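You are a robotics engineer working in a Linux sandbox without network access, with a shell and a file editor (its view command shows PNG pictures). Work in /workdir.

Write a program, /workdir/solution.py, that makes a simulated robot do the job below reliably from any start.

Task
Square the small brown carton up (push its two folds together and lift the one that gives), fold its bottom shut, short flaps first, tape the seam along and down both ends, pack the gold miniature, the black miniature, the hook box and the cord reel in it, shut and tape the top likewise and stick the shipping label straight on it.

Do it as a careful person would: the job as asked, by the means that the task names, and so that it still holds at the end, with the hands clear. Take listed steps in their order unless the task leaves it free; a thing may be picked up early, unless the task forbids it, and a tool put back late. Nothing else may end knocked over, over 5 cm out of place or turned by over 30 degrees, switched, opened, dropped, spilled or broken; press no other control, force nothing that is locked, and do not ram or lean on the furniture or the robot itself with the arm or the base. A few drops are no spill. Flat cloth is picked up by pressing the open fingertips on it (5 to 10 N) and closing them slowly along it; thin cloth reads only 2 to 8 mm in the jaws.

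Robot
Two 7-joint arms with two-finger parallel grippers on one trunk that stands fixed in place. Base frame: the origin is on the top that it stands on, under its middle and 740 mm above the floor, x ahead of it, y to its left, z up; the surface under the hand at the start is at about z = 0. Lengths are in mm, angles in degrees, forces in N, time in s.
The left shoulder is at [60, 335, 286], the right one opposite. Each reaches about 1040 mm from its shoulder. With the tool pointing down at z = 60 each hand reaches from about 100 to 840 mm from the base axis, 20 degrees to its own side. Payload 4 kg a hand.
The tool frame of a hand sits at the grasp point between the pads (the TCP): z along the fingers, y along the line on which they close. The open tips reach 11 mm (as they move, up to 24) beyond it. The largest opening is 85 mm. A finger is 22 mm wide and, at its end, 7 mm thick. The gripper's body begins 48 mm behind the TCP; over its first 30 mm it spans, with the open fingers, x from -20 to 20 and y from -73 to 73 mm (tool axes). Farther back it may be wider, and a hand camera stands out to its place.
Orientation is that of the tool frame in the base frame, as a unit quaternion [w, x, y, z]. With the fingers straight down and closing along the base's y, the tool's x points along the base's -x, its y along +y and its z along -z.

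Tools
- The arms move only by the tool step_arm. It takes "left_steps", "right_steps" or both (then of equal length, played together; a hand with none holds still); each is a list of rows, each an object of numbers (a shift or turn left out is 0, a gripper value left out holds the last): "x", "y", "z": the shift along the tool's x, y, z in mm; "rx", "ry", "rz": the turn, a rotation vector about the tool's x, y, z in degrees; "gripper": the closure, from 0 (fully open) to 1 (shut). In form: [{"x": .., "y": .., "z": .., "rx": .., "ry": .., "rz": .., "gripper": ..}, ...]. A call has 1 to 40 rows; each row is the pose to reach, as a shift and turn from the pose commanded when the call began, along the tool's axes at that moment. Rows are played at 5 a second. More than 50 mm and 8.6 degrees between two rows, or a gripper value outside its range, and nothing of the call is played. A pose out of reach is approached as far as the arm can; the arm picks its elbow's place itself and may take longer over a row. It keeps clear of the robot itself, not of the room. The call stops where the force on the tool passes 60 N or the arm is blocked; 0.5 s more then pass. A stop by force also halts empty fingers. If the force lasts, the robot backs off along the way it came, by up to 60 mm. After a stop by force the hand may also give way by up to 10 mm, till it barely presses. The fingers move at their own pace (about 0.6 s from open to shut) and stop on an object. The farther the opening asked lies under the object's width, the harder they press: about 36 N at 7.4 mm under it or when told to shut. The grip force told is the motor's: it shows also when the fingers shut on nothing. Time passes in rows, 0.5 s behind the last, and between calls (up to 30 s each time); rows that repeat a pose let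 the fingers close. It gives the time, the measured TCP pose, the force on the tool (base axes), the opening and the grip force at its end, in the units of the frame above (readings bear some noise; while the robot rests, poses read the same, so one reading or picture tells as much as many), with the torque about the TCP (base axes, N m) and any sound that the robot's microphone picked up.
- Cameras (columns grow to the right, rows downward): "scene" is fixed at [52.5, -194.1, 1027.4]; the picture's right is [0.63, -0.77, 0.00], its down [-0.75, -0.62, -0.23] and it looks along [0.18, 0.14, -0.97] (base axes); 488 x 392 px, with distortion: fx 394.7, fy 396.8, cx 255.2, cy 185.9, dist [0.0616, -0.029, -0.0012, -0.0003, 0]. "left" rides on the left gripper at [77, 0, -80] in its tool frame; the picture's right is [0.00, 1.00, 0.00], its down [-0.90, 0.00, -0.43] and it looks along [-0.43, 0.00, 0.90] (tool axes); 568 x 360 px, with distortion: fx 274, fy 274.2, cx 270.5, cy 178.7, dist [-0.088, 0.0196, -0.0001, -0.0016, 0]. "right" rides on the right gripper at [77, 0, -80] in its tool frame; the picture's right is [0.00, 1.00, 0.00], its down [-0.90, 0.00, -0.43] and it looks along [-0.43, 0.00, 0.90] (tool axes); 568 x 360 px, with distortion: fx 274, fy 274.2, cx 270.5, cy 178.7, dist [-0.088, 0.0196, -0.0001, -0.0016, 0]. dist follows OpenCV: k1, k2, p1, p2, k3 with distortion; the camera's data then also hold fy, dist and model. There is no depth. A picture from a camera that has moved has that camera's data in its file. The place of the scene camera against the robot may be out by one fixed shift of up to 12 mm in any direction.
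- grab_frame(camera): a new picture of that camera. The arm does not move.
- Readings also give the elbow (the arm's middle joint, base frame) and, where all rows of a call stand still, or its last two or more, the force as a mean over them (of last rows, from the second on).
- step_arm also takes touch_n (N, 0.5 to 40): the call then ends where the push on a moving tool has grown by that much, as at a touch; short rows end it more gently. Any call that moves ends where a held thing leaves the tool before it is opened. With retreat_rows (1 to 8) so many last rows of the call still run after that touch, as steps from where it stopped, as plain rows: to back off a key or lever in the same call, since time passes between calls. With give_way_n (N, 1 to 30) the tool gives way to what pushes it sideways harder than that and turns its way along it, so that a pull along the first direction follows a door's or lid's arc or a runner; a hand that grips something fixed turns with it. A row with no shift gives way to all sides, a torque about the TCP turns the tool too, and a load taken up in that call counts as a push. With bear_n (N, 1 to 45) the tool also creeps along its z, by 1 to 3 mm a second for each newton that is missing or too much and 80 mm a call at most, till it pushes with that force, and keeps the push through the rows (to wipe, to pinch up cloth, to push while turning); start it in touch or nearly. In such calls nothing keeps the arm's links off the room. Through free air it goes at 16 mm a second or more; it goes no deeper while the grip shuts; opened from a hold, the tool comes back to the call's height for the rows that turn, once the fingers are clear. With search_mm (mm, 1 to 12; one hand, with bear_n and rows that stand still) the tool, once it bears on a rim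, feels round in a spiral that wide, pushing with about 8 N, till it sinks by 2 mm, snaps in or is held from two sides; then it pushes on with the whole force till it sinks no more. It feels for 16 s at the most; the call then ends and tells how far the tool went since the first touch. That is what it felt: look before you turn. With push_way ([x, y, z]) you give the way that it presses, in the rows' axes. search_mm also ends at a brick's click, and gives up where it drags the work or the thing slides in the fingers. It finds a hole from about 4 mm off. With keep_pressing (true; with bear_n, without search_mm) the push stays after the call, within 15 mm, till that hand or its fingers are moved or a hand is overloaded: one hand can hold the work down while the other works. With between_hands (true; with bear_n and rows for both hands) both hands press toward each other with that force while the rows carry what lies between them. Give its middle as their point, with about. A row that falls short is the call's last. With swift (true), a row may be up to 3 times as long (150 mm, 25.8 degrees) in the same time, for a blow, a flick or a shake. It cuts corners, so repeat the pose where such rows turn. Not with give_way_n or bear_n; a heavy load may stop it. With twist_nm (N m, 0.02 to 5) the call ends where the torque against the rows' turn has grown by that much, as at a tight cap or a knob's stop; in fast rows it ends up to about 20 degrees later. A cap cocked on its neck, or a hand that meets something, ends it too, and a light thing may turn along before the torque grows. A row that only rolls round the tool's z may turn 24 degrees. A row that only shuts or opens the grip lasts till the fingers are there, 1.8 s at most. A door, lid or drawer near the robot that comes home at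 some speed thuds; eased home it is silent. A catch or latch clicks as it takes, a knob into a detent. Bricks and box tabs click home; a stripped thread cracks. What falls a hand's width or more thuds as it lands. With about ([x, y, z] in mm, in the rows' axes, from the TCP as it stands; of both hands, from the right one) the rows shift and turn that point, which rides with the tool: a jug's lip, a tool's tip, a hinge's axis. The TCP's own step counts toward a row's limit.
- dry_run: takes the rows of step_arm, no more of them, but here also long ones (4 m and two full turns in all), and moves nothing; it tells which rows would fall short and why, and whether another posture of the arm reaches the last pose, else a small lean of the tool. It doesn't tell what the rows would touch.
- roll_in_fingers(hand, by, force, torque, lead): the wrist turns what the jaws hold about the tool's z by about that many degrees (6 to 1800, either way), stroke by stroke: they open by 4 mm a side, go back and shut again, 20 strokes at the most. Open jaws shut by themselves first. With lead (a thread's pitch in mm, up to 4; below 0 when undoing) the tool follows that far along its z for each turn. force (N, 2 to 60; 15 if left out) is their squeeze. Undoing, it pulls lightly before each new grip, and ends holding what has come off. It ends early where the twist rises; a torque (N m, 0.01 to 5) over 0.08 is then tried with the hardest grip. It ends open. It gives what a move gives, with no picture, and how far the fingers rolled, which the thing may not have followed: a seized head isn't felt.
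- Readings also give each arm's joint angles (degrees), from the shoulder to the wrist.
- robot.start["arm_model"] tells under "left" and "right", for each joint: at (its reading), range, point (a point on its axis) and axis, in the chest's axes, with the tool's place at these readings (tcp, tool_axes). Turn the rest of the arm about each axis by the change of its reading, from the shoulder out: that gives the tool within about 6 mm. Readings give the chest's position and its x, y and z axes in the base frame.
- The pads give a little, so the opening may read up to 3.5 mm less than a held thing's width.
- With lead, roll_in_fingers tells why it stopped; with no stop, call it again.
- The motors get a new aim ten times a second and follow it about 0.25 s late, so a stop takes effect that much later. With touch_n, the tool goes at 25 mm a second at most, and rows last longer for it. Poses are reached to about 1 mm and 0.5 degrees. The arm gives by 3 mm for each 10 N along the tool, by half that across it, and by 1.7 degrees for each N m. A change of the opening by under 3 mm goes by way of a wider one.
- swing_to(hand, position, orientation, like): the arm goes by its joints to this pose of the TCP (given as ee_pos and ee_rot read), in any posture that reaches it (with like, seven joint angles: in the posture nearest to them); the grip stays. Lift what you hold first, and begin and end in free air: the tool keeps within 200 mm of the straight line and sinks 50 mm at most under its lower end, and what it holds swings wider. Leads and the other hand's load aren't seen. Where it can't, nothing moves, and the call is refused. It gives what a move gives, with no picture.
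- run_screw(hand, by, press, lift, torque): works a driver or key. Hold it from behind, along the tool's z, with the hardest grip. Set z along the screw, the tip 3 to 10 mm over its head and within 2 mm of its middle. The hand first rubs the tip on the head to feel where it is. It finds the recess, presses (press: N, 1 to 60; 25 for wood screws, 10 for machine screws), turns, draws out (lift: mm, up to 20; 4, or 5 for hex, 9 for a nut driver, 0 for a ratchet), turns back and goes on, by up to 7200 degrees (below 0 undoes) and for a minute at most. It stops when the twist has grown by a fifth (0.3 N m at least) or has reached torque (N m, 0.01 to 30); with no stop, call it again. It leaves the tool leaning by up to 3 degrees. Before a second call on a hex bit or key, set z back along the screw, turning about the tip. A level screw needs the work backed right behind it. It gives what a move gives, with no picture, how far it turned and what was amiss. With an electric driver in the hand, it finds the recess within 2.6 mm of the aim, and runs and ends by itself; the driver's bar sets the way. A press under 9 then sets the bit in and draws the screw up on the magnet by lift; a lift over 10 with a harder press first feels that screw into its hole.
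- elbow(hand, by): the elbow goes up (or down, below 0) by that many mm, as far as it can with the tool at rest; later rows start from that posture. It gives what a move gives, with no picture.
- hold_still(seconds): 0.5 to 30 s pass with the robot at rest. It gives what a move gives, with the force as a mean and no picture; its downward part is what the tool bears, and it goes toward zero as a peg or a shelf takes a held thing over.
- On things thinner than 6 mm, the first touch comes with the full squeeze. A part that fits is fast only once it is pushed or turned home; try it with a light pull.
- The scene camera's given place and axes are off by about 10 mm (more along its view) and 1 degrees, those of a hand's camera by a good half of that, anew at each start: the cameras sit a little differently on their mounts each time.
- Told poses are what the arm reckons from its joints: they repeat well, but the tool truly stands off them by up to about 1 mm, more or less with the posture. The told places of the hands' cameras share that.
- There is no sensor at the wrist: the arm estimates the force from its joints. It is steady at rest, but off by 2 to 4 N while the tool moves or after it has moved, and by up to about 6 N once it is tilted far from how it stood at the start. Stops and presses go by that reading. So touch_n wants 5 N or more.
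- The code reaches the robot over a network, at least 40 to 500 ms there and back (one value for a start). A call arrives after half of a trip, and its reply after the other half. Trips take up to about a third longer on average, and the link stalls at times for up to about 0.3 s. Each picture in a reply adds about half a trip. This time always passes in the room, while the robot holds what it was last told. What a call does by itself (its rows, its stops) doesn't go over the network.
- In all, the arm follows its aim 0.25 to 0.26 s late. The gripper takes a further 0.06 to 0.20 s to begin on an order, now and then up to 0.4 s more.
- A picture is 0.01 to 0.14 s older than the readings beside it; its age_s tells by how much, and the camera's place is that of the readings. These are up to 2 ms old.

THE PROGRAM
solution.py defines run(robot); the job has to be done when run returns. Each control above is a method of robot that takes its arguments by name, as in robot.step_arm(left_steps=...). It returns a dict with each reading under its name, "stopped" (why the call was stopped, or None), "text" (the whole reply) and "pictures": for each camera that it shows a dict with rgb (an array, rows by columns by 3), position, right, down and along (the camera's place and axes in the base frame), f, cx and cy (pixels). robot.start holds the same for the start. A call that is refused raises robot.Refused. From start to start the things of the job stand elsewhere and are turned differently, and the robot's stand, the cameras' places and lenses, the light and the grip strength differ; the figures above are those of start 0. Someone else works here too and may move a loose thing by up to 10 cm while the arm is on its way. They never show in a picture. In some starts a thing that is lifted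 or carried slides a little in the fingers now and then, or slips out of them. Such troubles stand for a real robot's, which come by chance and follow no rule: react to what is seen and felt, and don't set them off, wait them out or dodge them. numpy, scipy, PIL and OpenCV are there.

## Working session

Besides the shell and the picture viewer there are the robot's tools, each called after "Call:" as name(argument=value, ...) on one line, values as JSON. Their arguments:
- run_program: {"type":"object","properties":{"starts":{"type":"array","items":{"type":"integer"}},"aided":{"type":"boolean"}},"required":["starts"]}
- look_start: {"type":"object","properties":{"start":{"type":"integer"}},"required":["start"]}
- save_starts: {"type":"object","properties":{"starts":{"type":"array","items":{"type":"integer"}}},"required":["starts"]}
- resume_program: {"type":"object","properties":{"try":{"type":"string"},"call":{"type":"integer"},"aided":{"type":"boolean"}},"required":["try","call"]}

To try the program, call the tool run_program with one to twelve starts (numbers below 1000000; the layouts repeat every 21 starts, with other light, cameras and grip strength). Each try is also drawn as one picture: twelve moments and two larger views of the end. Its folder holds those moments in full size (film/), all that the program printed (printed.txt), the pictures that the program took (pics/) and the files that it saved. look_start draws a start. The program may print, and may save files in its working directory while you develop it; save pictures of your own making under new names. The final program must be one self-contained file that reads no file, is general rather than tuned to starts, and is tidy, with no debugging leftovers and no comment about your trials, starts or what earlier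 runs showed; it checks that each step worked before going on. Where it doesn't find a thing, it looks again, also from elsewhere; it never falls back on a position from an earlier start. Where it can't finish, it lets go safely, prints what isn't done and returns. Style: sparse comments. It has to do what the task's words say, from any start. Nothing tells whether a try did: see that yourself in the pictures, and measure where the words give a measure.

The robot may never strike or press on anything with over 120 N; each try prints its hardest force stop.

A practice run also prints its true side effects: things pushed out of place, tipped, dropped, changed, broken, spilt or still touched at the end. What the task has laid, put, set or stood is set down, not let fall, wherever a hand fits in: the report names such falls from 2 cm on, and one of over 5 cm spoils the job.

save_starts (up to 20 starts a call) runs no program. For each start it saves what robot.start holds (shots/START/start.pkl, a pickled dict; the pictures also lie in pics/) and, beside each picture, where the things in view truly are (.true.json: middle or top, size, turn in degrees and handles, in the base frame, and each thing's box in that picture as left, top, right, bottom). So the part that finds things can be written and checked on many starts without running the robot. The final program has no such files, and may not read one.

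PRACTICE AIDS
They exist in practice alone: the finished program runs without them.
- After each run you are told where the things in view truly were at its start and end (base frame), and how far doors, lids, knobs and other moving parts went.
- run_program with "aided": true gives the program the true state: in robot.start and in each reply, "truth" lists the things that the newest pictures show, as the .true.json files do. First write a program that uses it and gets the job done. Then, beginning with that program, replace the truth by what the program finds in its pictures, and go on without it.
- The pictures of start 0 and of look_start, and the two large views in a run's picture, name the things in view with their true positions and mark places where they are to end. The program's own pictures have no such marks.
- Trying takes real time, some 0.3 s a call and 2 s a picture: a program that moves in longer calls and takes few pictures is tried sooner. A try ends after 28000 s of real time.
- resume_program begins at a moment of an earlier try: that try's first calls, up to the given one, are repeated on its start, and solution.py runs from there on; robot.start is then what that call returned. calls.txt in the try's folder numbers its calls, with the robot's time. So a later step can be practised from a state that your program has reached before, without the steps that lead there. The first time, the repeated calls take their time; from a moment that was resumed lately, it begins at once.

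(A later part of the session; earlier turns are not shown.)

```bash
cd /workdir; cat src/p4.py; cat /tmp/a7.py; echo ------; cat /tmp/a11.py
```

```text
# ---------------------------------------------------------------- hand poses for the single steps

DOWN = frame(-Z, X)
PARK = {'left': (V(300, 470, 300), DOWN), 'right': (V(300, -400, 330), DOWN)}
SURVEY = {'left': [((400, 150, 400), (220, 170, 0), X), ((260, 190, 400), (260, 170, 0), X),
                   ((300, 230, 330), (480, -50, 80), Z), ((330, 200, 430), (330, 120, 0), V(.3, -1, 0)),
                   ((330, 100, 420), (330, 170, 0), V(-.3, -1, 0))],
          'right': [((330, -470, 380), (230, -470, 0), X), ((330, -130, 430), (180, -170, 0), X),
                    ((300, -420, 320), (470, -130, 80), Z), ((280, -300, 430), (300, -230, 0), V(.3, 1, 0)),
                    ((300, -100, 420), (300, -220, 0), V(-.3, 1, 0))]}
LIFT = frame(V(0, -.3, -1), X)
FLOOR = 8
SLOTS = {'gold miniature': (19.5, -45, 90), 'black miniature': (-19.5, -45, 90),
         'hook box': (0, 55, -90), 'cord reel': (0, 55, -90)}


def on_flap(hinge, out, angle, R, radius, gap=0):
    """Shut fingertips on the outside of a flap that is folded in by angle."""
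    c, s = np.cos(np.radians(angle)), np.sin(np.radians(angle))
    normal = c * out + s * Z
    return rolling(hinge + radius * (c * Z - s * out) + (2 + gap) * normal, R, normal)


def gun_at(y, z, steep):
    """The tape gun with its roller at y and z over the seam, and its handle ahead and raised by steep."""
    G = frame(X, V(0, np.cos(np.radians(steep)), -np.sin(np.radians(steep))))
    return V(0, y, z) - G @ ROLLER, G


def pinching(edge, width, slide=(0, 0, 0)):
    """The left hand at the edge of a label that runs along x; its lower pad stays put as the fingers shut.

    slide: the label's shifts and turn in the fingers."""
    Q = rot(Y, 50) @ rot(Z, -slide[2])
    R = frame(Q @ rot(Z, -42) @ X, -Q @ rot(Z, -42) @ Y)
    return edge + Q @ V(11 - slide[0], -slide[1], width / 2) - 24 * R[:, 2], R, width


def laying(lying, z=0.):
    """Where a label's held edge is when that much of its free end lies flat; from the middle of its place."""
    rest = LABEL[0] - lying
    return V(LABEL[0] / 2 - lying - rest * .545, 0, rest * .84 + z)


def rubbing(x, y, z):
    """The right hand's shut fingertips on a label."""
    return touching(V(x, y, z), frame(V(-.3, -.5, -1), X), Z)


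def gun_balls(p, R):
    """The tape gun as balls in the frame of a tool that has the pose p, R on it."""
    balls = np.array([(x, -17, 0, 18) for x in range(-140, -20, 24)] + [(*c, 0, 34) for c in circle(27, *HUB[:2])[::3]]
                     + [(x, y, z, 14) for x, y in ((100, -32), (125, -20), (140, -49)) for z in (-16, 16)], float)
    return np.c_[(balls[:, :3] - p) @ R, balls[:, 3]]


def holding(size, tilt):
    """The hand's pose on a thing, in the thing's frame."""
    width, height = size[1:]
    return (height - 8 if height > 60 else reach(width) + 3 + abs(tilt) / 8) * Z, rot(Y, tilt) @ DOWN


def packing_place(name, size, tilt, packed):
    """A steady place in the carton's frame, near the thing's usual one, and the tilt at which the hand fits in there."""
    walls = [Block((145 * s, 0, 0), 0, (100, 400, 200)) for s in (-1, 1)] + [Block((0, 160 * s, 0), 0, (400, 100, 200)) for s in (-1, 1)]
    usual = SLOTS[name]
    spots = [usual[:2]] + list(product(range(-60, 61, 10), range(-75, 76, 10)))
    places = [(x, y, yaw, lean) for (x, y), yaw, lean in product(spots, (90, -90), {tilt, tilt / 2, 0})]
    for x, y, yaw, lean in sorted(places, key=lambda p: np.linalg.norm(np.subtract(p, (*usual, tilt)) * (1, 1, .02, size[2] / 25))):
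        under = [b for b in packed if b.gap(Block((x, y, 0), yaw, (size[0], size[1], 200))) < 3]
        z = max([FLOOR] + [b.c[2] + b.size[2] for b in under])
        steady = not under or any(b.c[2] + b.size[2] == z and b.part(0, 0, b.size - (24, 24, 0)).distance(V(x, y, z)) < 1 for b in under)
        spot = Block((x, y, z), yaw, size)
        hand = placed(hand_balls(min(size[1] + 8, 85)), *spot.put(holding(size, lean)))
        if (steady and z + size[2] < 94 and min(spot.gap(b) for b in walls) > 6
                and min(block_gap(hand, b) for b in walls + packed) > 1):
            return spot, lean
    raise Trouble(f'there is no room for the {name}')


def ways_to_lie(name):
    a, b, c = ITEMS[name][1]
    return [(a, b, c), (a, c, b)] + ([] if name == 'cord reel' else [(max(b, c), min(b, c), a)])


class Rise:
    """How the flat carton slides while it is squared up, and how the hands stand to it meanwhile.

    In the sliding frame the left fold stays at y = 205 and the right fold comes toward it."""
    ANGLES = (0, 8, 14, 20, 26, 33, 41, 50, 62, 76, 90)
    SWEEP = np.r_[0, 10:27:2, 30:51:4, 56:91:7, 110, 129]
    USUAL = V(20, 38, -.68, .02, -.78, .55, -.9, .55, 18)
    LEAST, MOST = V(-30, 0, -1, 0, -1, .25, -1.3, .4, 0), V(40, 42, 0, .4, 0, 1, 0, 1.2, 25)

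    def __init__(self, x):
        self.x, self.knots, self.fold, self.z = x, x[:12].reshape(4, 3), 203, 3
        self.left_x, self.right_x = x[12:14]
        self.leans = [frame(V(a, b, -1), -Y) for a, b in x[14:20].reshape(3, 2)]
        self.pitch = x[20]

    def place(self, angle):
        x, y, yaw = (np.interp(angle, (8, 26, 50, 90), column) for column in self.knots.T)
        return Block((x, y, 0), yaw, FLAT)

    def tube(self):
        return self.place(90).part(0, self.fold - 97, (TUBE[2], TUBE[0], TUBE[1]))

    def lifting(self, y, z):
        """The half-open left hand with the pad of its outer finger at y and the tip at z."""
        return V(self.left_x, y, z) - LIFT @ V(0, 22.5 * np.sign(LIFT[1, 1]), 21), LIFT, 45

    def stopping(self, y, z=6, k=0):
        R = slerp(*self.leans[:2], k)
        return V(self.right_x, y, z) - R @ V(-11, 0, 24), R, 0

    def beside(self):
        return self.place(0).put(self.lifting(215, 3)), self.place(0).put(self.stopping(-213))

    def hands(self, angle):
        """From 90 degrees on the left hand goes on alone; its inner finger then presses the carton on to the bench."""
        squeeze = np.interp(angle, [4, 10, 18, 33, 50, 70, 90], [9.2, 6.3, 4.2, 2.9, 1.7, 1, 0])
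        k, at = np.interp(angle, [30, 90], [0, 1]), self.place(angle)
        t, pushed = np.radians(angle), np.radians(min(angle, 90))
        return (at.put(self.lifting(self.fold - squeeze + 220 * (np.cos(t) - np.cos(pushed)),
                                    self.z + 220 * np.sin(t) - np.interp(angle, [20, 70, 90], [0, 3, 11]))),
                at.put(self.stopping(squeeze - 205 + 220 * (1 - np.cos(pushed)), 6 + 8 * k, k)))

    def leaving(self):
        return [self.place(90).put(self.stopping(y, z, 1)) for y, z in ((-7, 45), (-22, 130), (-37, 265))]

    def clamping(self, z, angle, half):
        """Both hands on the tube's side walls as it turns upright: the left turns it, the right is a pivot."""
        Q, tube = rot(Y, angle), self.tube()
        P = z * Z + Q @ V(-28, 0, 52)
        return (tube.put(rolling(P + half * Y, Q @ rot(Z, self.pitch * angle / 90) @ frame(-Y, X), Y, 85)),
                tube.put(touching(P - half * Y, self.leans[2], -Y)))

    def outside(self, P, angle):
        """How far points are outside the carton."""
        at, t = self.place(angle), np.radians(angle)
        x, y, z = ((P - at.c) @ at.R).T
        y = y - 205 + 220 * np.cos(np.radians(min(angle, 90)))
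        slant, over = y * np.sin(t) - z * np.cos(t), 220 * np.cos(t)
        return np.max([np.abs(x) - 146, z - 220 * np.sin(t) - 10, slant, -slant - 190 * np.sin(t) - 6,
                       y - max(over, 0), min(over, 0) - 190 - y], 0)


def edge_points(block):
    C = block.corners()
    return np.vstack([np.linspace(C[i], C[j], int(np.linalg.norm(C[i] - C[j]) / 14) + 2)
                      for i, j in combinations(range(8), 2) if i ^ j in (1, 2, 4)])


def plan_rise(flat, things, like=None):
    """The Rise that keeps carton and hands clearest of everything, and its least clearance.

    It may begin somewhere else, unless it is to be like an earlier one."""
    blocks = [b for name, thing in things.items() for b in thing if name != 'carton'] + [BRACKET]
    column = np.vstack([np.c_[circle(48, 60, -330), np.full(24, z)] for z in range(40, 240, 25)])
    points = np.vstack([edge_points(b) for b in blocks[:-1]] + [column])
    points = points[(points[:, 0] < 600) & (points[:, 2] < 240) & (np.abs(points[:, 1] + 100) < 380)]
    bracket = edge_points(BRACKET)
    fixed = np.vstack([*COLUMNS.values(), MAST[2:12]])
    balls = {width: hand_balls(width)[6:] for width in (0, 45, 85)}
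    here = V(*flat.c[:2], flat.yaw)

    def rise_of(x):
        return Rise(np.r_[here if like else x[:3], x[3:]])

    def clearances(x):
        rise = rise_of(x)
        at, standing = rise.place(0), rise.tube().part(0, 0, (TUBE[1], TUBE[0], TUBE[2]))
        pairs = [rise.hands(a) for a in Rise.ANGLES] + [rise.beside()]
        pairs += [(pairs[0][0], pose) for pose in rise.leaving()]
        pairs += [rise.clamping(*a) for a in ((113, 0, 120), (232, 0, 93), (260, 90, 93), (146, 90, 115))]
        gaps = [rise.outside(points, a).min() + 3 for a in Rise.SWEEP] + [standing.distance(points).min()]
        # A flap that brushes the bracket gives way.
        gaps += [rise.outside(bracket, a).min() + 8 for a in Rise.ANGLES]
        gaps += [between(flat, at, k).distance(points).min() + 12 for k in (.4, .7)]
        for hand, poses in zip(HANDS, zip(*pairs)):
            B = np.array([placed(balls[width], p, R) for p, R, width in poses])
            gaps += list((np.min([b.distance(B[..., :3]) for b in blocks], 0) - B[..., 3]).min(1))
            gaps += list((np.linalg.norm(B[:, :, None, :3] - fixed[:, :3], axis=3) - B[..., 3:] - fixed[:, 3]).min((1, 2)) - 20)
            gaps += list(np.linalg.norm(B[:, -1, :3] - JOINTS[1] * V(1, SIDE[hand], 1), axis=1) - 240)
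        return np.array(gaps + [(rise.outside(b[6:, :3], a) - b[6:, 3]).min() + 6 for b, a in zip(B, Rise.ANGLES)])

    def misfit(x):
        knots = np.vstack([here, rise_of(x).knots]) * (1, 1, 4)
        return np.r_[np.maximum(16 - clearances(x), 0) ** 1.5 / 2, .02 * np.diff(knots, axis=0).ravel(), .02 * (knots[-1] - (190, -135, -100)),
                     2 * (x[12:] - Rise.USUAL) / (Rise.MOST - Rise.LEAST)]

    guesses = [np.r_[first, (first + 3 * V(*end)) / 4, end, end - V(19, 33, 0), Rise.USUAL]
               for first, end in product((here, V(185, -135, -25)), ((205, -120, -30), (235, -60, -20), (230, -80, -42)))]
    fits = []
    for x in [like.x] if like else guesses:
        fits.append(least_squares(misfit, x, bounds=(np.r_[[-np.inf] * 12, Rise.LEAST], np.r_[[np.inf] * 12, Rise.MOST]), max_nfev=30, ftol=.004,
                                  x_scale=np.r_[[40, 40, 10] * 4, (Rise.MOST - Rise.LEAST) / 3], diff_step=1e-3))
        if clearances(fits[-1].x).min() > 12:
            break
    x = min(fits, key=lambda fit: fit.cost).x
    return rise_of(x), clearances(x).min()
exec(open('/workdir/dev/pic.py').read())
for s in (51,55,58,42,43,45,46,49,52,53,59):
  for top in (199,105):
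    if not glob.glob(f'/workdir/runs/066_start{s}/state_tape{top}*'): continue
    job=job_of(f'066_start{s}',f'tape{top}'); rig=job.rig
    pose=job.box.put(job.gun_pose(gun_at(TUBE[1]/2+50,top+30,82)))
    q,m=posture('right',*pose,-40 if top>150 else -20); rest=rig.balls('left'); t=time.time()
    r=[rig.route('right',q,False) for _ in range(4)]
    print(s,top,job.box.c,'L',rig.pose('left')[0],np.round(q),round(m),np.round(rig.gaps('right',q,rest)[:4]),[x and len(x) for x in r],f'{(time.time()-t)/4:.1f}s')
------
exec(open('/workdir/dev/pic.py').read())
job=job_of('066_start58','tape199'); rig=job.rig; top=199
pose=job.box.put(job.gun_pose(gun_at(TUBE[1]/2+50,top+30,82)))
q,m=posture('right',*pose,-40); rest=rig.balls('left'); q0=rig.joints('right')
names=['other','self','mast','table']+['bracket','rwall','bwall','shelf']+[k for k,t in rig.things.items() for b in t]
print(q0,q)
for k in np.linspace(0,1,11):
    qq=q0+(q-q0)*k; g=rig.gaps('right',qq,rest); print(round(k,1),forward('right',qq)[0],[(names[i],round(g[i])) for i in np.argsort(g)[:3]])
for r in range(8):
    r=rig.route('right',q,False)
    if r: print([(forward('right',x)[0],x) for x in r[:-1]])
```

```bash
cd /workdir; sed -n 1,400p src/p5.py
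```

```text
# ---------------------------------------------------------------- the job

class Job:
    def __init__(self, robot):
        self.rig = Rig(robot)
        self.flat = self.box = self.gun = self.hub = self.label = None
        self.on_gun, self.items, self.packed = ON_GUN, {}, {}

    def steps(self):
        return [('look round', self.survey), ('square the carton up', self.square_up), ('set it ready', self.bring),
                ('shut and tape the bottom', lambda: self.seal(WALLS + FLAP)), ('turn it over', self.turn_over),
                ('pack it', self.pack), ('shut and tape the top', lambda: self.seal(WALLS)),
                ('stick the label on', self.stick_label)]

    def park(self, hand):
        if np.linalg.norm(self.rig.pose(hand)[0] - PARK[hand][0]) > 10:
            self.rig.travel(hand, PARK[hand])

    def draw_back(self, hands=HANDS):
        rig = self.rig
        for hand in hands:
            p, R = rig.aim[hand]
            back = p - 50 * R[:, 2]
            if p[2] < 270:
                rig.go(hand, [(back, R), (ground(back, max(back[2], 270)), R)], v=20)

    def set_down(self, hands):
        rig = self.rig
        drop = min(rig.aim[h][0][2] for h in hands)
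        rig.move(**{h: shifted(rig.aim[h], -drop * Z) for h in hands}, v=5, touch_n=8)

    def move_carton(self, way, **options):
        try:
            self.rig.both(way, **options)
        except Trouble:
            self.set_down(HANDS)
            raise

    def give_up(self):
        rig = self.rig
        for hand in HANDS:
            with suppress(Trouble):
                if len(rig.load[hand]):
                    self.set_down([hand])
            rig.load[hand] = NOTHING
            with suppress(Trouble):
                rig.grip(hand, min(rig.width(hand) + 20, 85))
                self.draw_back([hand])

    # ---- finding things

    def seek(self, what, finder, hand, near, radius, views=()):
        """Calls finder(views, near, radius), with more views from elsewhere until it finds the thing."""
        views = list(views)
        found = finder(views, near, radius) if views else None
        for x, y, z in ((90, 0, 400), (150, -110, 370), (150, 110, 370), (-20, -90, 430), (-20, 90, 430), (230, 0, 340)):
            if found:
                return found
            eyes = [V(near[0] + x + more, near[1] + y, z) for more in (0, 70, 140)]
            if view := self.rig.look_from(hand, eyes, ground(near)):
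                views.append(view)
                found = finder(views, near, radius + 100) if len(views) > 1 else None
        if not found:
            raise Trouble(f"the {what} wasn't found")
        return found

    def note(self, name, thing):
        """Keeps where a thing is, and the room that it takes."""
        blocks = [thing]
        if name == 'label':
            self.label = thing
            self.rig.things['feeder'] = [thing.part(30, 0, (110, 116, LABEL_Z), -LABEL_Z)]
        elif name == 'tape gun':
            self.gun = thing
            blocks = [Block(thing.at(*HUB[:2]), yaw, (106, 44, 58)) for yaw in range(0, 180, 45)]
            blocks += [thing.part(112, -25, (84, 76, 56)), thing.part(-85, -17, (138, 24, 46))]
        elif name in ITEMS:
            self.items[name] = thing
        self.rig.things[name] = blocks

    def survey(self):
        rig = self.rig
        rig.things = {'unknown': [Block((350, -100, 0), 0, (800, 1100, 105)), Block((620, -150, 0), 0, (260, 700, 265))]}
        views = {h: [rig.view(h, rig.last['pictures'][h])] for h in HANDS}
        rig.move(*[rig.aim[h] + (85,) for h in HANDS])
        for hand in HANDS:
            self.park(other(hand))
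            for eye, target, up in SURVEY[hand]:
                if view := rig.look_from(hand, [V(*eye), V(*eye) + 50 * Z], V(*target), [up]):
                    views[hand].append(view)
        left, right = views['left'], views['right']
        points = calibrate(left + right, list(rig.mounts.values()))
        for hand in HANDS:
            rig.table[hand] = table_colour(views[hand])
            for view in views[hand]:
                view.sort_colours(rig.table[hand])
        self.flat = self.seek('carton', find_flat, 'right', V(150, -180), 190, left + right)
        self.note('carton', self.flat)
        self.note('label', self.seek('label', find_label, 'right', V(330, -330), 170, right))
        self.note('tape gun', self.seek('tape gun', find_gun, 'right', V(160, -500), 170, right))
        for name in ('cord reel', 'gold miniature', 'hook box', 'black miniature'):
            self.note(name, self.seek(name, self.item_finder(name), 'left', V(260, 200), 270, left))
        middle = np.mean([item.c for item in self.items.values()], axis=0)
        self.note('board', self.seek('board', find_board, 'left', middle, 90, left))
        if leaflet := find_leaflet(points):
            rig.things['leaflet'] = leaflet
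            del rig.things['unknown']
        else:
            rig.things['leaflet'] = rig.things.pop('unknown')[1:]

    def work_place(self):
        feeder = self.rig.things['feeder'][0].corners()
        x, y = np.clip(self.label.corners()[:, 0].min() - 30, 228, 243), np.clip(feeder[:, 1].max() + 138, -100, -45)
        return Block((x, y, 0), 0, self.box.size)

    def item_finder(self, name, lies=None):
        others = [item for key, item in self.items.items() if key != name]
        lies = lies or [(ITEMS[name][1], BOARD[2])]
        return lambda views, near, radius: find_item(views, name, near, radius, others, lies)

    def view_box(self, hand):
        eyes = [self.box.at(x, SIDE[hand] * y, z) for x, y, z in ((165, 260, 380), (150, 250, 440), (130, 300, 400), (60, 280, 420))]
        return self.rig.look_from(hand, eyes, self.box.at(z=70))

    def view_top(self):
        top = self.box.size[2]
        eyes = [self.box.at(x, y, top + z) for x, y, z in ((0, -230, 270), (0, -260, 250), (40, -290, 290), (70, -290, 230))]
        return self.rig.look_from('right', eyes, self.box.at(z=top - 40))

    def locate(self, shut, hands=HANDS):
        """Finds the standing carton again and returns the views of it."""
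        views = [self.view_box(hand) for hand in hands] + [shut and self.view_top()]
        views = list(filter(None, views))
        self.box = self.seek('carton', lambda views, near, radius: find_box(views, self.box, shut, radius),
                             hands[-1], self.box.c, 20, views)
        self.note('carton', self.box)
        return views

    def set_height(self, height):
        self.box = self.box.part(0, 0, TUBE[:2] + (height,))
        self.note('carton', self.box)

    # ---- squaring and standing up

    def measure_flat(self):
        flat = self.flat
        views = [self.rig.look_from(h, [flat.c + V(x, SIDE[h] * y, z) for x, y, z in ((130, 170, 400), (190, 190, 380), (190, 140, 440))],
                                    flat.at(20, 60 * SIDE[h])) for h in HANDS]
        self.flat = self.seek('carton', find_flat, 'right', flat.c, 120, filter(None, views))
        self.note('carton', self.flat)

    def hover_over_flat(self, *poses):
        """Whether the carton is still in its place once the hands are over it."""
        rig = self.rig
        poses = [shifted(pose, -135 * pose[1][:, 2]) for pose in poses]
        for hand, pose in zip(HANDS, poses):
            rig.travel(hand, pose)
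        rig.move(*poses, hold=1)
        seen = find_flat([rig.look(hand) for hand in HANDS], self.flat.c, 24, .1)
        return seen is not None and seen.off(self.flat) < 16

    def slide(self, goal):
        """Pushes the flat carton over the bench with the left hand's open fingertips on its top."""
        rig, flat = self.rig, self.flat

        def on_top(at, z):
            return at.put(touching(V(35, 20, z), DOWN, Z, 85))

        self.park('right')
        if self.hover_over_flat(on_top(flat, 0)):
            rig.move(on_top(flat, 25), v=25)
            rig.move(on_top(flat, 6), v=4, hold=2)
            way = [between(flat, goal, k) for k in np.linspace(0, 1.05 + 3 / goal.off(flat), int(goal.off(flat) / 8) + 3)]
            rig.move([on_top(at, 6) for at in way[1:]] + [on_top(way[-2], 14), on_top(goal, 110)])
            self.flat = goal
        self.measure_flat()

    def make_room(self):
        """Returns how to square the carton up, having pushed it to where that can begin."""
        rise, room = plan_rise(self.flat, self.rig.things)
        for _ in range(3):
            if rise.place(0).off(self.flat) < 25:
                now, left = plan_rise(self.flat, self.rig.things, rise)
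                if left > min(room - 2, 9):
                    return now
            self.slide(rise.place(0))
        return plan_rise(self.flat, self.rig.things, rise)[0]

    def lift_fold(self, rise):
        """Pushes the two folds together and lifts the left one a little. Returns whether it came."""
        rig, place = self.rig, rise.place(0)
        left, right = rise.beside()
        rig.move(shifted(left, 20 * Z), shifted(right, 20 * Z), v=25)
        felt = rig.move(shifted(left, 8 * Z), right, v=4, touch_n=10)
        if felt:
            rig.move(shifted(left, -10 * Z), v=2, touch_n=6)
            rise.z = 4 + rig.pose('left')[0][2] - left[0][2]
            felt = rise.z < 7.5
        if felt:
            rig.move(rise.lifting(215, rise.z), rise.stopping(-205), within=place, v=4)
            felt = not rig.move(rise.lifting(185, rise.z), within=place, v=2, touch_n=8)
        if felt:
            rise.fold = (rig.pose('left')[0] - place.put(rise.lifting(0, rise.z))[0]) @ place.R[:, 1]
            rig.move(*rise.hands(0), v=3, hold=2)
            rig.both([rise.hands(a) for a in range(2, 9, 2)], hold=2)
            if self.squeeze(place) > 6:
                return True
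        apart = [shifted(rig.aim[h], 10 * SIDE[h] * place.R[:, 1]) for h in HANDS]
        rig.move(*[[pose, shifted(pose, 20 * Z), shifted(pose, -135 * pose[1][:, 2])] for pose in apart], v=20)
        return False

    def square(self):
        rig = self.rig
        for _ in range(4):
            rise = self.make_room()
            if self.hover_over_flat(*rise.beside()) and self.lift_fold(rise):
                break
            self.measure_flat()
        else:
            raise Trouble("the carton's fold didn't rise")
        rig.both([rise.hands(a) for a in np.r_[9:27, 28:51:1.5]], v=12, hold=2)
        self.check_squeeze(rise.place(50), 1.5)
        rig.both([rise.hands(a) for a in range(52, 91, 2)], v=12, hold=2)
        rig.move(right=rise.leaving())
        # Bent well past square, the creases no longer pull the standing carton flat.
        rig.move([rise.hands(a)[0] for a in range(93, 130, 3)], hold=2)
        rig.move([rise.hands(a)[0] for a in range(126, 89, -3)], hold=2)
        return rise

    def squeeze(self, at):
        """How far what is between the hands pushes them apart."""
        return (self.rig.give('left') - self.rig.give('right')) @ at.R[:, 1]

    def check_squeeze(self, at, least=2):
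        if self.squeeze(at) < least:
            raise Slipped("the carton isn't between the hands")

    def stand(self, rise):
        """Stands the tube on its top flaps."""
        rig, tube, half = self.rig, rise.tube(), 97
        across = tube.R[:, 1]
        rig.move(right=rise.clamping(113, 0, half + 25)[1])
        rig.move(right=rise.clamping(113, 0, half + 2)[1], v=8)
        # The lying tube would fall flat, so the left hand turns on the fingertip that holds it.
        (p, R), (goal, turned, _), tilt = rig.aim['left'], rise.clamping(113, 0, half)[0], rot(tube.R[:, 0], -5)
        pad = V(0, 22.5 * np.sign(LIFT[1, 1]), 21)
        way = [(p + (R - Q) @ pad, Q) for Q in (slerp(R, tilt @ turned, k) for k in np.linspace(0, 1, 11)[1:])]
        rig.move(way + [(goal + 13 * across + 15 * Z, tilt @ turned), (goal, turned, 85)], v=15, hold=2)
        rig.move(*rise.clamping(113, 0, half - 4), v=3, hold=2)
        self.check_squeeze(tube)
        turn = [(119 + 146 * np.sin(np.radians(a)) + 113 * np.cos(np.radians(a)), a) for a in range(0, 91, 6)]
        self.move_carton([rise.clamping(z, a, half - 4) for z, a in turn + [(156, 90)]], v=20, hold=1)
        self.check_squeeze(tube)
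        rig.move(*rise.clamping(143, 90, half - 4), v=3, hold=2)
        left, right = rise.clamping(146, 90, half + 20)
        rig.move(left, right, v=5)
        rig.move(shifted(left, 30 * across + 190 * Z), shifted(right, 190 * Z - 10 * across))
        self.box = Block(tube.c, tube.yaw + 90, TUBE)
        self.note('carton', self.box)

    def square_up(self):
        for _ in range(3):
            try:
                return self.stand(self.square())
            except Slipped as slip:
                print(slip)
                self.draw_back()
                self.measure_flat()
        raise Trouble("the carton kept falling flat")

    def carry(self, goal):
        """Takes the open carton by its long flaps and sets it down at goal. Returns whether it caught them."""
        rig, box = self.rig, self.box

        def on_flaps(at, z, width):
            return [at.put((V(95 * s, 0, box.size[2] - 11 + z), frame(-Z, -s * Y), width)) for s in (1, -1)]

        for hand, pose in zip(HANDS, on_flaps(box, 65, 68)):
            rig.travel(hand, pose)
        rig.move(*on_flaps(box, 65, 68), hold=1)
        caught = rig.move(*on_flaps(box, 0, 68), v=10, touch_n=12)
        if caught:
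            rig.move(*on_flaps(box, 0, 0), hold=3)
            caught = min(rig.width(h) for h in HANDS) >= 1
        if caught:
            way = [on_flaps(between(box, goal, k), 15, 0) for k in np.linspace(0, 1, 15)]
            self.move_carton(way + [on_flaps(goal, 0, 0)], v=10, hold=2)
            self.box = goal
        rig.move(*[rig.aim[h] + (42,) for h in HANDS], hold=2)
        rig.move(*on_flaps(self.box, 65, 42), v=25)
        self.note('carton', self.box)
        return caught

    def bring(self):
        """Brings the open carton to the work place."""
        for _ in range(3):
            goal = self.work_place()
            caught = self.carry(goal)
            self.locate(False)
            if caught and self.box.off(goal) < 22:
                return
        raise Trouble("the carton couldn't be carried by its flaps")

    # ---- shutting and taping

    def fold_short_flaps(self, top):
        """Ends with the left hand's open fingers holding both down."""
        rig, box = self.rig, self.box

        def flap(s, angle, gap=0):
            return on_flap(V(25, 110 * s, top - 3), s * Y, angle, frame(V(-.2, -.62 * s, -1), s * Y), 58, gap)

        def holding(y, z):
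            return touching(V(-25, y, top + z), frame(V(.176, 0, -1), X), Z, 85)

        hover = [shifted(flap(s, 0, 25), 80 * Z) for s in (1, -1)]
        for hand, pose in zip(HANDS, hover):
            rig.travel(hand, box.put(pose))
        rig.move(*hover, within=box, hold=2)
        rig.move(flap(1, 0, 20), flap(-1, 0, 20), within=box, v=20)
        rig.both([(flap(1, a), flap(-1, a)) for a in range(0, 96, 5)], within=box, v=8, hold=2)
        rig.move([flap(1, a) for a in range(90, 30, -10)] + [shifted(flap(1, 40), 95 * Z)], within=box)
        rig.travel('left', box.put(holding(30, 130)))
        rig.move(holding(30, 60), within=box, v=20, hold=1)
        rig.move([holding(67.5 - 58 * np.sin(a), 58 * np.cos(a) - 2) for a in np.radians(range(35, 101, 5))], within=box, v=10, hold=2)
        rig.move(right=[shifted(flap(-1, 95), by) for by in (V(0, -40, 50), V(30, -70, 150))], within=box)
        return [holding(10, 20), holding(20, 130)]

    def fold_long_flaps(self, top, withdraw):
        """Ends with the left hand's open fingers astride the seam."""
        rig, box = self.rig, self.box
        R = frame(V(.34, -.34, -.87), Z)

        def far(angle, gap=0, lean=.78):
            return on_flap(V(95, -78, top), X, angle, frame(V(-lean, 0, -1), -Y), 58, gap)

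        def near(angle, gap=0):
            return on_flap(V(-95, -80, top), -X, angle, R, 62, gap)

        def astride(width, z):
            return touching(V(0, -49, top + z) - unit(X + Y) * (85 - width) / 2, R, Z, width)

        rig.travel('right', box.put(shifted(far(0, 25, .5), 70 * Z)))
        rig.move(right=[shifted(far(0, 25, .5), 70 * Z), far(0, 20)], within=box, v=20)
        rig.move(right=[far(a) for a in range(0, 91, 5)] + [far(90, -4)], within=box, v=8, hold=2)
        if withdraw:
            rig.move(withdraw, within=box, v=25)
        else:
            rig.travel('left', box.put(shifted(near(0, 25), 70 * Z)))
        rig.move([shifted(near(0, 25), 70 * Z), near(0, 20)], within=box, v=25)
        rig.move([near(a) for a in range(0, 91, 5)], within=box, v=8, hold=2)
        rig.move([astride(width, 6) for width in (15, 30, 45, 60, 72, 85)] + [astride(85, -2)], within=box, v=6, hold=2)
        rig.move(right=[shifted(far(90), by) for by in (V(25, 0, 30), V(50, -80, 130))], within=box)
        self.set_height(top)

    def gun_pose(self, gun):
        """The right hand's pose that gives the held gun this pose."""
        return gun[0] + gun[1] @ self.on_gun[0], gun[1] @ self.on_gun[1]

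    def over_gun(self, gun, z):
        return self.gun_pose((gun.at(z=GUN_Z + z), gun.R))

    def within_reach(self, gun):
        """The gun as the shutting fingers will turn it, if the wrist has to keep farther from the shoulder."""
        turned = [Block(gun.at(*ON_GUN[0]) - rot(Z, gun.yaw + turn) @ ON_GUN[0], gun.yaw + turn, gun.size) for turn in range(0, 25, 3)]
        return max(turned, key=lambda at: min([posture('right', *self.over_gun(at, z), -35)[1] for z in (0, 40, 160)] + [4]))

    def grasp_gun(self):
        """Takes the gun by its handle, without lifting it, and returns where it lies."""
        rig = self.rig
        self.on_gun = ON_GUN
        self.park('right')
        for _ in range(4):
            rig.travel('right', self.over_gun(self.within_reach(self.gun), 160), -35)
            seen = find_gun([rig.look_past_fingers('right')], self.gun.c, 12)
            if seen and seen.off(self.gun) < 9:
                gun = self.within_reach(self.gun)
                rig.move(right=self.over_gun(gun, 55) + (55,), v=25)
                if rig.move(right=self.over_gun(gun, 0), v=5, touch_n=12) and 17 < rig.grip('right', 0) < 27:
                    self.hub = hub_in_hand(rig.look('right'), rig.pose('right'))
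                    if self.hub is not None and np.abs(self.hub).max() < 9:
                        rig.load['right'] = gun_balls(*ON_GUN)
                        del rig.things['tape gun']
                        return gun
                rig.grip('right', 55)
                rig.move(right=self.over_gun(gun, 160), v=25)
            self.note('tape gun', self.seek('tape gun', find_gun, 'right', self.gun.c, 30))
        raise Trouble("the tape gun's handle wasn't caught")

    def stow_gun(self, home):
        rig = self.rig
        self.park('right')
        rig.travel('right', self.over_gun(home, 160), -35)
        self.follow_gun()
        rig.move(right=self.over_gun(home, 15), v=25)
        rig.move(right=self.over_gun(home, -1), v=3, hold=2)
        rig.load['right'] = NOTHING
        rig.grip('right', 55)
```

```bash
cd /workdir; sed -n 400,760p src/p5.py
```

```text
        rig.grip('right', 55)
        rig.move(right=self.over_gun(home, 160), v=25)
        self.note('tape gun', home)
        self.park('right')

    def follow_gun(self):
        """Allows for how the gun has slid in the fingers."""
        rig = self.rig
        now = hub_in_hand(rig.look('right'), rig.pose('right'))
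        if now is not None:
            slide = now - self.hub
            back = rot(Y, -slide[3])
            self.on_gun = ON_GUN[0] - back @ slide[:3], back @ ON_GUN[1]
            rig.load['right'] = gun_balls(*self.on_gun)

    def tape(self, top):
        """Runs the gun up the left end, along the seam and down the right end, and cuts."""
        rig, box = self.rig, self.box

        def gun(y, z, steep):
            return self.gun_pose(gun_at(y, top + z, steep))

        def press(y, z, steep, give):
            """Moves the roller in from y until the end wall pushes it back by give; returns its aim."""
            side = np.sign(y)
            for _ in range(8):
                rig.move(right=gun(y, z, steep), within=box, v=3, hold=2)
                missing = give - side * rig.give('right', (ROLLER - self.on_gun[0]) @ self.on_gun[1]) @ box.R[:, 1]
                if missing < .7:
                    return y
                y -= side * min(1.2 * missing, 5)
            raise Trouble("the tape gun didn't meet the carton")

        def holding(z):
            return touching(V(0, 80, top + z), frame(V(0, -.3, -1), Y), Z, 85)

        rig.travel('right', box.put(gun(TUBE[1] / 2 + 50, 30, 82)), -40 if top > 150 else -20)
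        self.follow_gun()
        astride = shifted(rig.aim['left'], -4 * Z)
        rig.move(astride, box.put(gun(TUBE[1] / 2 + 28, -52, 82)), v=20)
        start = press(TUBE[1] / 2 + 8, -52, 82, 9)
        end = start - TUBE[1]
        rig.move(right=[gun(start, -12, 82), gun(start + 2, -5, 82)], within=box, v=6)
        corner = [gun(start - 1 + 9 * np.cos(a), 9 * np.sin(a) - 2, 82) for a in np.radians([22, 45, 67, 90])]
        rig.move(right=corner + [gun(start - 14, 7, 80), gun(start - 29, 7, 78)], within=box, v=4, hold=1)
        rig.move([shifted(astride, box.R @ by) for by in (V(-20, 0, 40), V(-100, -10, 70), V(-115, 100, 115), V(-80, 230, 160))])
        rig.move(right=[gun(40, 7, 70), gun(-40, 7, 55), gun(end + 19, 7, 40)], within=box, v=8, hold=1)
        rig.travel('left', box.put(holding(90)))
        rig.move([holding(40), holding(10)], within=box, v=15)
        rig.move(holding(-8), within=box, v=4, hold=2)
        # A flap may overhang the wall, and the roller would wedge on it.
        corner = [gun(end - y, z, 20) for y, z in ((2, 9), (8, 7), (13, 3), (16, -4), (16, -18))]
        rig.move(right=[gun(end + 8, 8, 22)] + corner, within=box, v=4, w=4)
        end = press(end - 11, -22, 20, 5)
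        rig.move(right=gun(end, -58, 20), within=box, v=4, hold=1)
        rig.move(right=[gun(end - 1, -56, 50), gun(end - 3, -56, 58)], within=box, w=3.5, hold=2)
        rig.move(right=[gun(end - 33, -45, 58), gun(end - 53, 0, 60)], within=box, v=10)
        rig.move([holding(40), holding(130)], within=box)

    def use_gun(self, top):
        """Fetches the gun, tapes and puts it back. If it slips out, it is picked up again."""
        rig, home, taped = self.rig, None, False
        for _ in range(3):
            lying = self.grasp_gun()
            home = home or lying
            try:
                rig.move(right=self.over_gun(lying, 160), v=25)
                if not taped:
                    self.park('right')
                    self.tape(top)
                    taped = True
                return self.stow_gun(home)
            except Slipped as slip:
                print(slip)
                rig.load['right'], near = NOTHING, ground(rig.pose('right')[0])
                self.draw_back(['right'])
                self.note('tape gun', self.seek('tape gun', find_gun, 'right', near, 200))
            except Trouble:
                with suppress(Trouble):
                    self.draw_back()
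                    self.park('left')
                    self.stow_gun(home)
                raise
        raise Trouble('the tape gun kept slipping out')

    def seal(self, top):
        withdraw = self.fold_short_flaps(top)
        for _ in range(2):
            self.fold_long_flaps(top, withdraw)
            self.locate(True, ['right'])
            self.use_gun(top)
            views = self.locate(True)
            if min(tape_on_end(views, self.box, side) for side in (1, -1)) > .06:
                return
            withdraw = None
        raise Trouble("the tape doesn't run down both ends")

    # ---- turning over and packing

    def set_aslant(self):
        """Moves the carton, between two fingertips, to where the right arm has room to turn it over."""
        rig, box = self.rig, self.box
        goal = Block((262, self.work_place().c[1], 0), 15, box.size)

        def hands(at, z, gap):
            return [at.put(touching(V(0, s * (TUBE[1] / 2 + gap), z), frame(V(-.45, -.45 * s, -1), s * Y), s * Y)) for s in (1, -1)]

        for hand, pose in zip(HANDS, hands(box, 235, 25)):
            rig.travel(hand, pose)
        rig.move(*hands(box, 235, 25), hold=2)
        rig.move(*hands(box, 150, 22), v=25)
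        rig.move(*hands(box, 150, 2), v=8)
        rig.move(*hands(box, 150, -4), v=3, hold=2)
        self.check_squeeze(box)
        self.move_carton([hands(between(box, goal, k), 158, -4) for k in np.linspace(0, 1, 9)] + [hands(goal, 149, -4)], v=6, hold=2)
        rig.move(*hands(goal, 149, 15), v=5)
        rig.move(*hands(goal, 235, 25), v=25)
        self.box = goal
        self.note('carton', goal)

    def turn_over(self):
        """The right hand's open fingers turn the carton about the left hand's fingertips."""
        self.set_aslant()
        rig, box = self.rig, self.box
        middle, half = box.size[2] / 2, TUBE[1] / 2

        def hands(z, angle, pitch, gap):
            Q = rot(Y, angle)
            return (box.put(touching(z * Z + Q @ (12.5 * Z) + (half + gap) * Y, frame(V(-.64, -.74, -1), Y), Y)),
                    box.put(rolling(z * Z + Q @ (19.5 * Z) - (half + gap) * Y, rot(X, -pitch) @ Q @ frame(Y, -Z), -Y, 85)))

        hover = [shifted(pose, 110 * Z) for pose in hands(middle, 0, 35, 25)]
        for hand, pose in zip(HANDS, hover):
            rig.travel(hand, pose)
        rig.move(*hover, hold=2)
        rig.move(*hands(middle, 0, 35, 25), v=25)
        rig.move(*hands(middle, 0, 35, 2), v=8)
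        rig.move(*hands(middle, 0, 35, -4), v=3, hold=2)
        self.check_squeeze(box)
        way = [hands(middle + (175 - middle) * k, 0, 35 * (1 - k), -4) for k in np.linspace(0, 1, 9)[1:]]
        way += [hands(175, angle, 0, -4) for angle in range(6, 181, 6)]
        way += [hands(175 + (middle - 167) * k, 180, 33 * k, -4) for k in np.linspace(0, 1, 9)[1:]]
        self.move_carton(way, hold=1)
        self.check_squeeze(box)
        rig.move(*hands(middle - 1, 180, 33, -4), v=3, hold=2)
        left, right = hands(middle, 180, 33, 15)
        rig.move(left, right, v=4)
        rig.move(shifted(left, 170 * Z), shifted(right, box.R @ V(0, -40, 45)), v=25)
        self.bring()

    def grasp(self, name, failed):
        """The best way to pick the thing up: hand, the thing turned to suit it, the hand's tilt and the elbow's swivel."""
        rig, item = self.rig, self.items[name]
        length, width, height = item.size
        ways = [Block(item.c, item.yaw + turn, item.size) for turn in range(0, 360, 30 if length == width else 180)]
        ways += [Block(item.c, item.yaw + turn, (width, length, height)) for turn in (90, 270) if width < length < 72]
        blocks = [b for key, thing in rig.things.items() for b in thing if key not in (name, 'board')] + ROOM
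        options = []
        for hand, way, tilt, swivel in product(HANDS, ways, (0, -20, 20), (0, -20, 20)):
            p, R = way.put(holding(way.size, tilt))
            (q, margin), (_, above) = (posture(hand, p - back * R[:, 2], R, swivel) for back in (0, 120))
            if min(margin, above) > 5 and all(np.abs(q - old).max() > 15 for old in failed):
                A, rest = arm_balls(hand, q, 85), arm_balls(other(hand), posture(other(hand), *PARK[other(hand)])[0], 85)
                near = arm_balls(hand, q, min(way.size[1] + 22, 85))
                room = min([block_gap(near, b) for b in blocks] + [ball_gap(A, np.vstack([rest, COLUMNS[other(hand)]])) - 40,
                           ball_gap(A, MAST) - 20, ball_gap(A[:-14], np.vstack([A[-7:], COLUMNS[hand]])) - 25])
                effort = (.2 * abs(q[6] - rig.joints(hand)[6]) + abs(swivel) - 20 * SIDE[hand] + abs(tilt) * (2 + height / 40)
                          + 2 * (way.size[1] - width))
                options += [(8 * min(room, 15) + 4 * min(margin, above, 15) - effort, q, hand, way, tilt, swivel)] * bool(room > 0)
        if not options:
            raise Trouble(f'neither hand can get at the {name}')
        return max(options, key=lambda o: o[0])[1:]

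    def pick(self, name, failed):
        """Lifts the thing; returns the hand, the thing as that holds it and the hand's tilt."""
        rig = self.rig
        q, hand, item, tilt, swivel = self.grasp(name, failed)
        width, known = item.size[1], self.items[name]

        def above(back):
            p, R = item.put(holding(item.size, tilt))
            return p - back * R[:, 2], R

        self.park(other(hand))
        rig.travel(hand, above(120), swivel)
        seen = self.item_finder(name, [(known.size, known.c[2])])([rig.look_past_fingers(hand)], known.c, 12)
        if not seen or np.linalg.norm(seen.c - known.c) > 12:
            raise Slipped(f"the {name} isn't where it was")
        item = Block(seen.c, item.yaw + wrap(seen.yaw - known.yaw, 180) * (item.size[0] != width), item.size)
        failed.append(q)
        try:
            rig.go(hand, above(40) + (min(width + 22, 85),), v=25, hold=1)
            caught = rig.go(hand, above(0), v=5, touch_n=10) and abs(rig.grip(hand, width - 9) - width + 1) <= 4
        except Trouble:
            caught = False
        if not caught:
            rig.grip(hand, min(width + 22, 85))
            rig.go(hand, above(120))
            raise Slipped(f"the {name} wasn't caught")
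        failed.pop()
        del rig.things[name]
        p, R = above(0)
        rig.load[hand] = np.array([(*(item.at(x, 0, width / 2) - p) @ R, width * .6) for x in np.linspace(-.5, .5, 5) * abs(item.size[0] - width)])
        rig.go(hand, [(p + 15 * Z, R), above(120)], v=30)
        return hand, item, tilt

    def pack_one(self, name, failed):
        rig = self.rig
        hand, item, tilt = self.pick(name, failed)
        width = item.size[1]
        spot, lean = packing_place(name, item.size, tilt, list(self.packed.values()))
        p, R = self.box.put(spot.put((holding(item.size, tilt)[0], holding(item.size, lean)[1])))
        rig.travel(hand, (p + (WALLS + FLAP + 40 - spot.c[2]) * Z, R))
        rig.go(hand, (p + (22 + abs(tilt - lean)) * Z, R), v=25)
        rig.go(hand, (p - 1.5 * Z, R), v=3, touch_n=8)
        if rig.width(hand) < width - 5:
            raise Slipped(f'the {name} slipped out of the {hand} hand')
        rig.load[hand] = NOTHING
        rig.grip(hand, min(width + 8, 85))
        rig.go(hand, [(p + 45 * Z, R), (self.box.at(spot.c[0] / 2, spot.c[1], 260), R)], v=25)
        self.packed[name] = spot
        del self.items[name]

    def find_again(self, name, near):
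        """Looks for a thing that has been moved or has fallen, in the carton too."""
        self.rig.things.pop(name, None)
        lies = list(product(ways_to_lie(name), (0, BOARD[2])))
        item = self.seek(name, self.item_finder(name, lies), 'left', near, 120)
        if self.box.distance(item.at(z=20)) < 0:
            self.packed[name] = Block((item.c - self.box.c) @ self.box.R, item.yaw - self.box.yaw, item.size)
            del self.items[name]
        else:
            self.note(name, item)

    def pack(self):
        rig = self.rig
        for name in ITEMS:
            failed = []
            for _ in range(6):
                if name in self.packed:
                    break
                try:
                    self.pack_one(name, failed)
                except Slipped as slip:
                    print(slip)
                    near = self.items[name].c
                    for hand in HANDS:
                        if len(rig.load[hand]):
                            near, rig.load[hand] = (near + rig.pose(hand)[0]) / 2, NOTHING
                            rig.go(hand, (ground(rig.aim[hand][0], 290), rig.aim[hand][1]))
                        rig.grip(hand, 85)
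                    self.park('right')
                    self.find_again(name, near)
            if name not in self.packed:
                raise Trouble(f"the {name} couldn't be packed")
        self.locate(False)

    # ---- the label

    def peel_label(self):
        """Lifts the label's loose end on one finger, pinches it and draws the label off the feeder.

        Returns how the label lies in the fingers, or None if the hand met something."""
        rig, label = self.rig, self.label
        rig.travel('right', (V(380, -560, 330), DOWN))
        right_arm = np.vstack([rig.balls('right'), COLUMNS['right']])

        def room(turn):
            pose = label.put(pinching(V(-12 - LABEL[0] / 2, 0, -2), 30, (0, 0, turn)))
            arm = arm_balls('left', posture('left', *pose[:2])[0], 30)
            return min(ball_gap(arm, right_arm) - 37, block_gap(arm, self.box), 3) - .1 * abs(turn)

        lie = V(0, 0, max(range(-9, 19, 3), key=room))

        def edge(x, z, width, y=0):
            return pinching(V(x - LABEL[0] / 2, y, z), width, lie)

        rig.travel('left', label.put(edge(0, 120, 30, 70)))
        rig.move([edge(0, 100, 30, 70), edge(-14, 40, 30, 15)], within=label, v=25)
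        if not rig.move([edge(-14, 25, 30, 10), edge(-12, -2, 30)], within=label, v=5, hold=1, touch_n=12):
            rig.move([edge(-14, 40, 30, 15), edge(0, 120, 30, 70)], within=label, v=25)
            return None
        rig.move([edge(0, 0, 30), edge(3, 8, 30), edge(10, 20, 30)], within=label, v=3, hold=1)
        rig.move([edge(10, 20, width) for width in (24, 18, 12, 6, 0)], within=label, hold=3)
        rig.move([edge(x, z, 0) for x, z in ((14, 30), (25, 55), (35, 85), (40, 115), (40, 170))], within=label, v=5, hold=2)
        return lie

    def fetch_label(self, goal):
        """Brings the label over its place and returns how it lies in the fingers."""
        rig = self.rig
        for _ in range(4):
            self.note('label', self.seek('label', find_label, 'right', self.label.c, 20))
            lie = self.peel_label()
            if lie is not None:
                rig.move(pinching(laying(0, 50), 0, lie), within=goal, v=15, w=4, hold=3)
                for eye in ((250, 30, 230), (240, 90, 270), (200, 130, 310)):
                    view = rig.look_from('right', [goal.at(*eye)], goal.at(25, 0, 100))
                    slide = view and label_in_hand(view, Block(goal.at(*laying(0, 50)), goal.yaw, LABEL))
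                    if slide is not None:
                        return lie + slide[:3] + 5 * X
                view = rig.look_from('right', [self.label.c + V(x, -120, 300) for x in (0, 60)], self.label.c)
                if view and not find_label([view], self.label.c, 120):
                    return lie
            self.park('left')
        raise Trouble("the label didn't come off the feeder")

    def lay_label(self, goal, slide):
        """Sets the label's free end down and rolls it on; the right hand holds it while the left comes unstuck."""
        rig = self.rig
        rig.move(pinching(laying(0, 8), 0, slide), within=goal, v=10, w=3, hold=3)
        rig.move([pinching(laying(lying), 0, slide) for lying in (0, 45, 78)], within=goal, v=4, hold=2)
        rig.travel('right', goal.put(rubbing(20, 0, 90)))
        rig.move(right=[rubbing(20, 0, 40), rubbing(20, 0, 10)], within=goal, v=15)
        rig.move(right=rubbing(20, 0, -4), within=goal, v=3, hold=2)
        loose = pinching(laying(78), 20, slide)
        rig.move(loose, within=goal, hold=3)
        rig.move([shifted(loose, by) for by in (V(-25, 0, -2), V(-70, 0, 5))], within=goal, v=4, hold=1)
        rig.move(shifted(loose, V(-110, 0, 110)), rubbing(45, 0, 30), within=goal)

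    def rub_label(self, goal):
        """Strokes the label down toward the left hand, which backs the carton."""
        rig, box = self.rig, self.box

        def backing(gap, z):
            return touching(V(-30, TUBE[1] / 2 + gap, z), frame(V(-.42, -.45, -1), Y), Y, 85)

        rig.travel('left', box.put(backing(25, 190)))
        rig.move([backing(25, 190), backing(20, 70)], within=box, v=25)
        rig.move(backing(1, 70), within=box, v=5)
        for y in (0, -19, 19, -36, 36):
            rig.move(right=[rubbing(48, y, 8), rubbing(48, y, -4), rubbing(-54, y, -4), rubbing(-54, y, 8)], within=goal, v=12)
        rig.move([box.put(backing(20, 70)), box.put(backing(30, 200))], goal.put(rubbing(20, 0, 130)), v=25)

    def stick_label(self):
        goal = Block(self.box.at(-47, 0, WALLS), self.box.yaw - 90, LABEL)
        self.lay_label(goal, self.fetch_label(goal))
        self.rub_label(goal)
        self.park('left')
        views = self.locate(True, ['right'])
        if not find_label(views, goal.c, 30, WALLS + 1):
            raise Trouble("the label wasn't seen on the carton")


def run(robot):
    job = Job(robot)
    steps = job.steps()
    for k, (_, step) in enumerate(steps):
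        try:
            step()
        except Exception as trouble:
            print(f"Stopped: {trouble}. Not done: {', '.join(name for name, _ in steps[k:])}.")
            job.give_up()
            return
```

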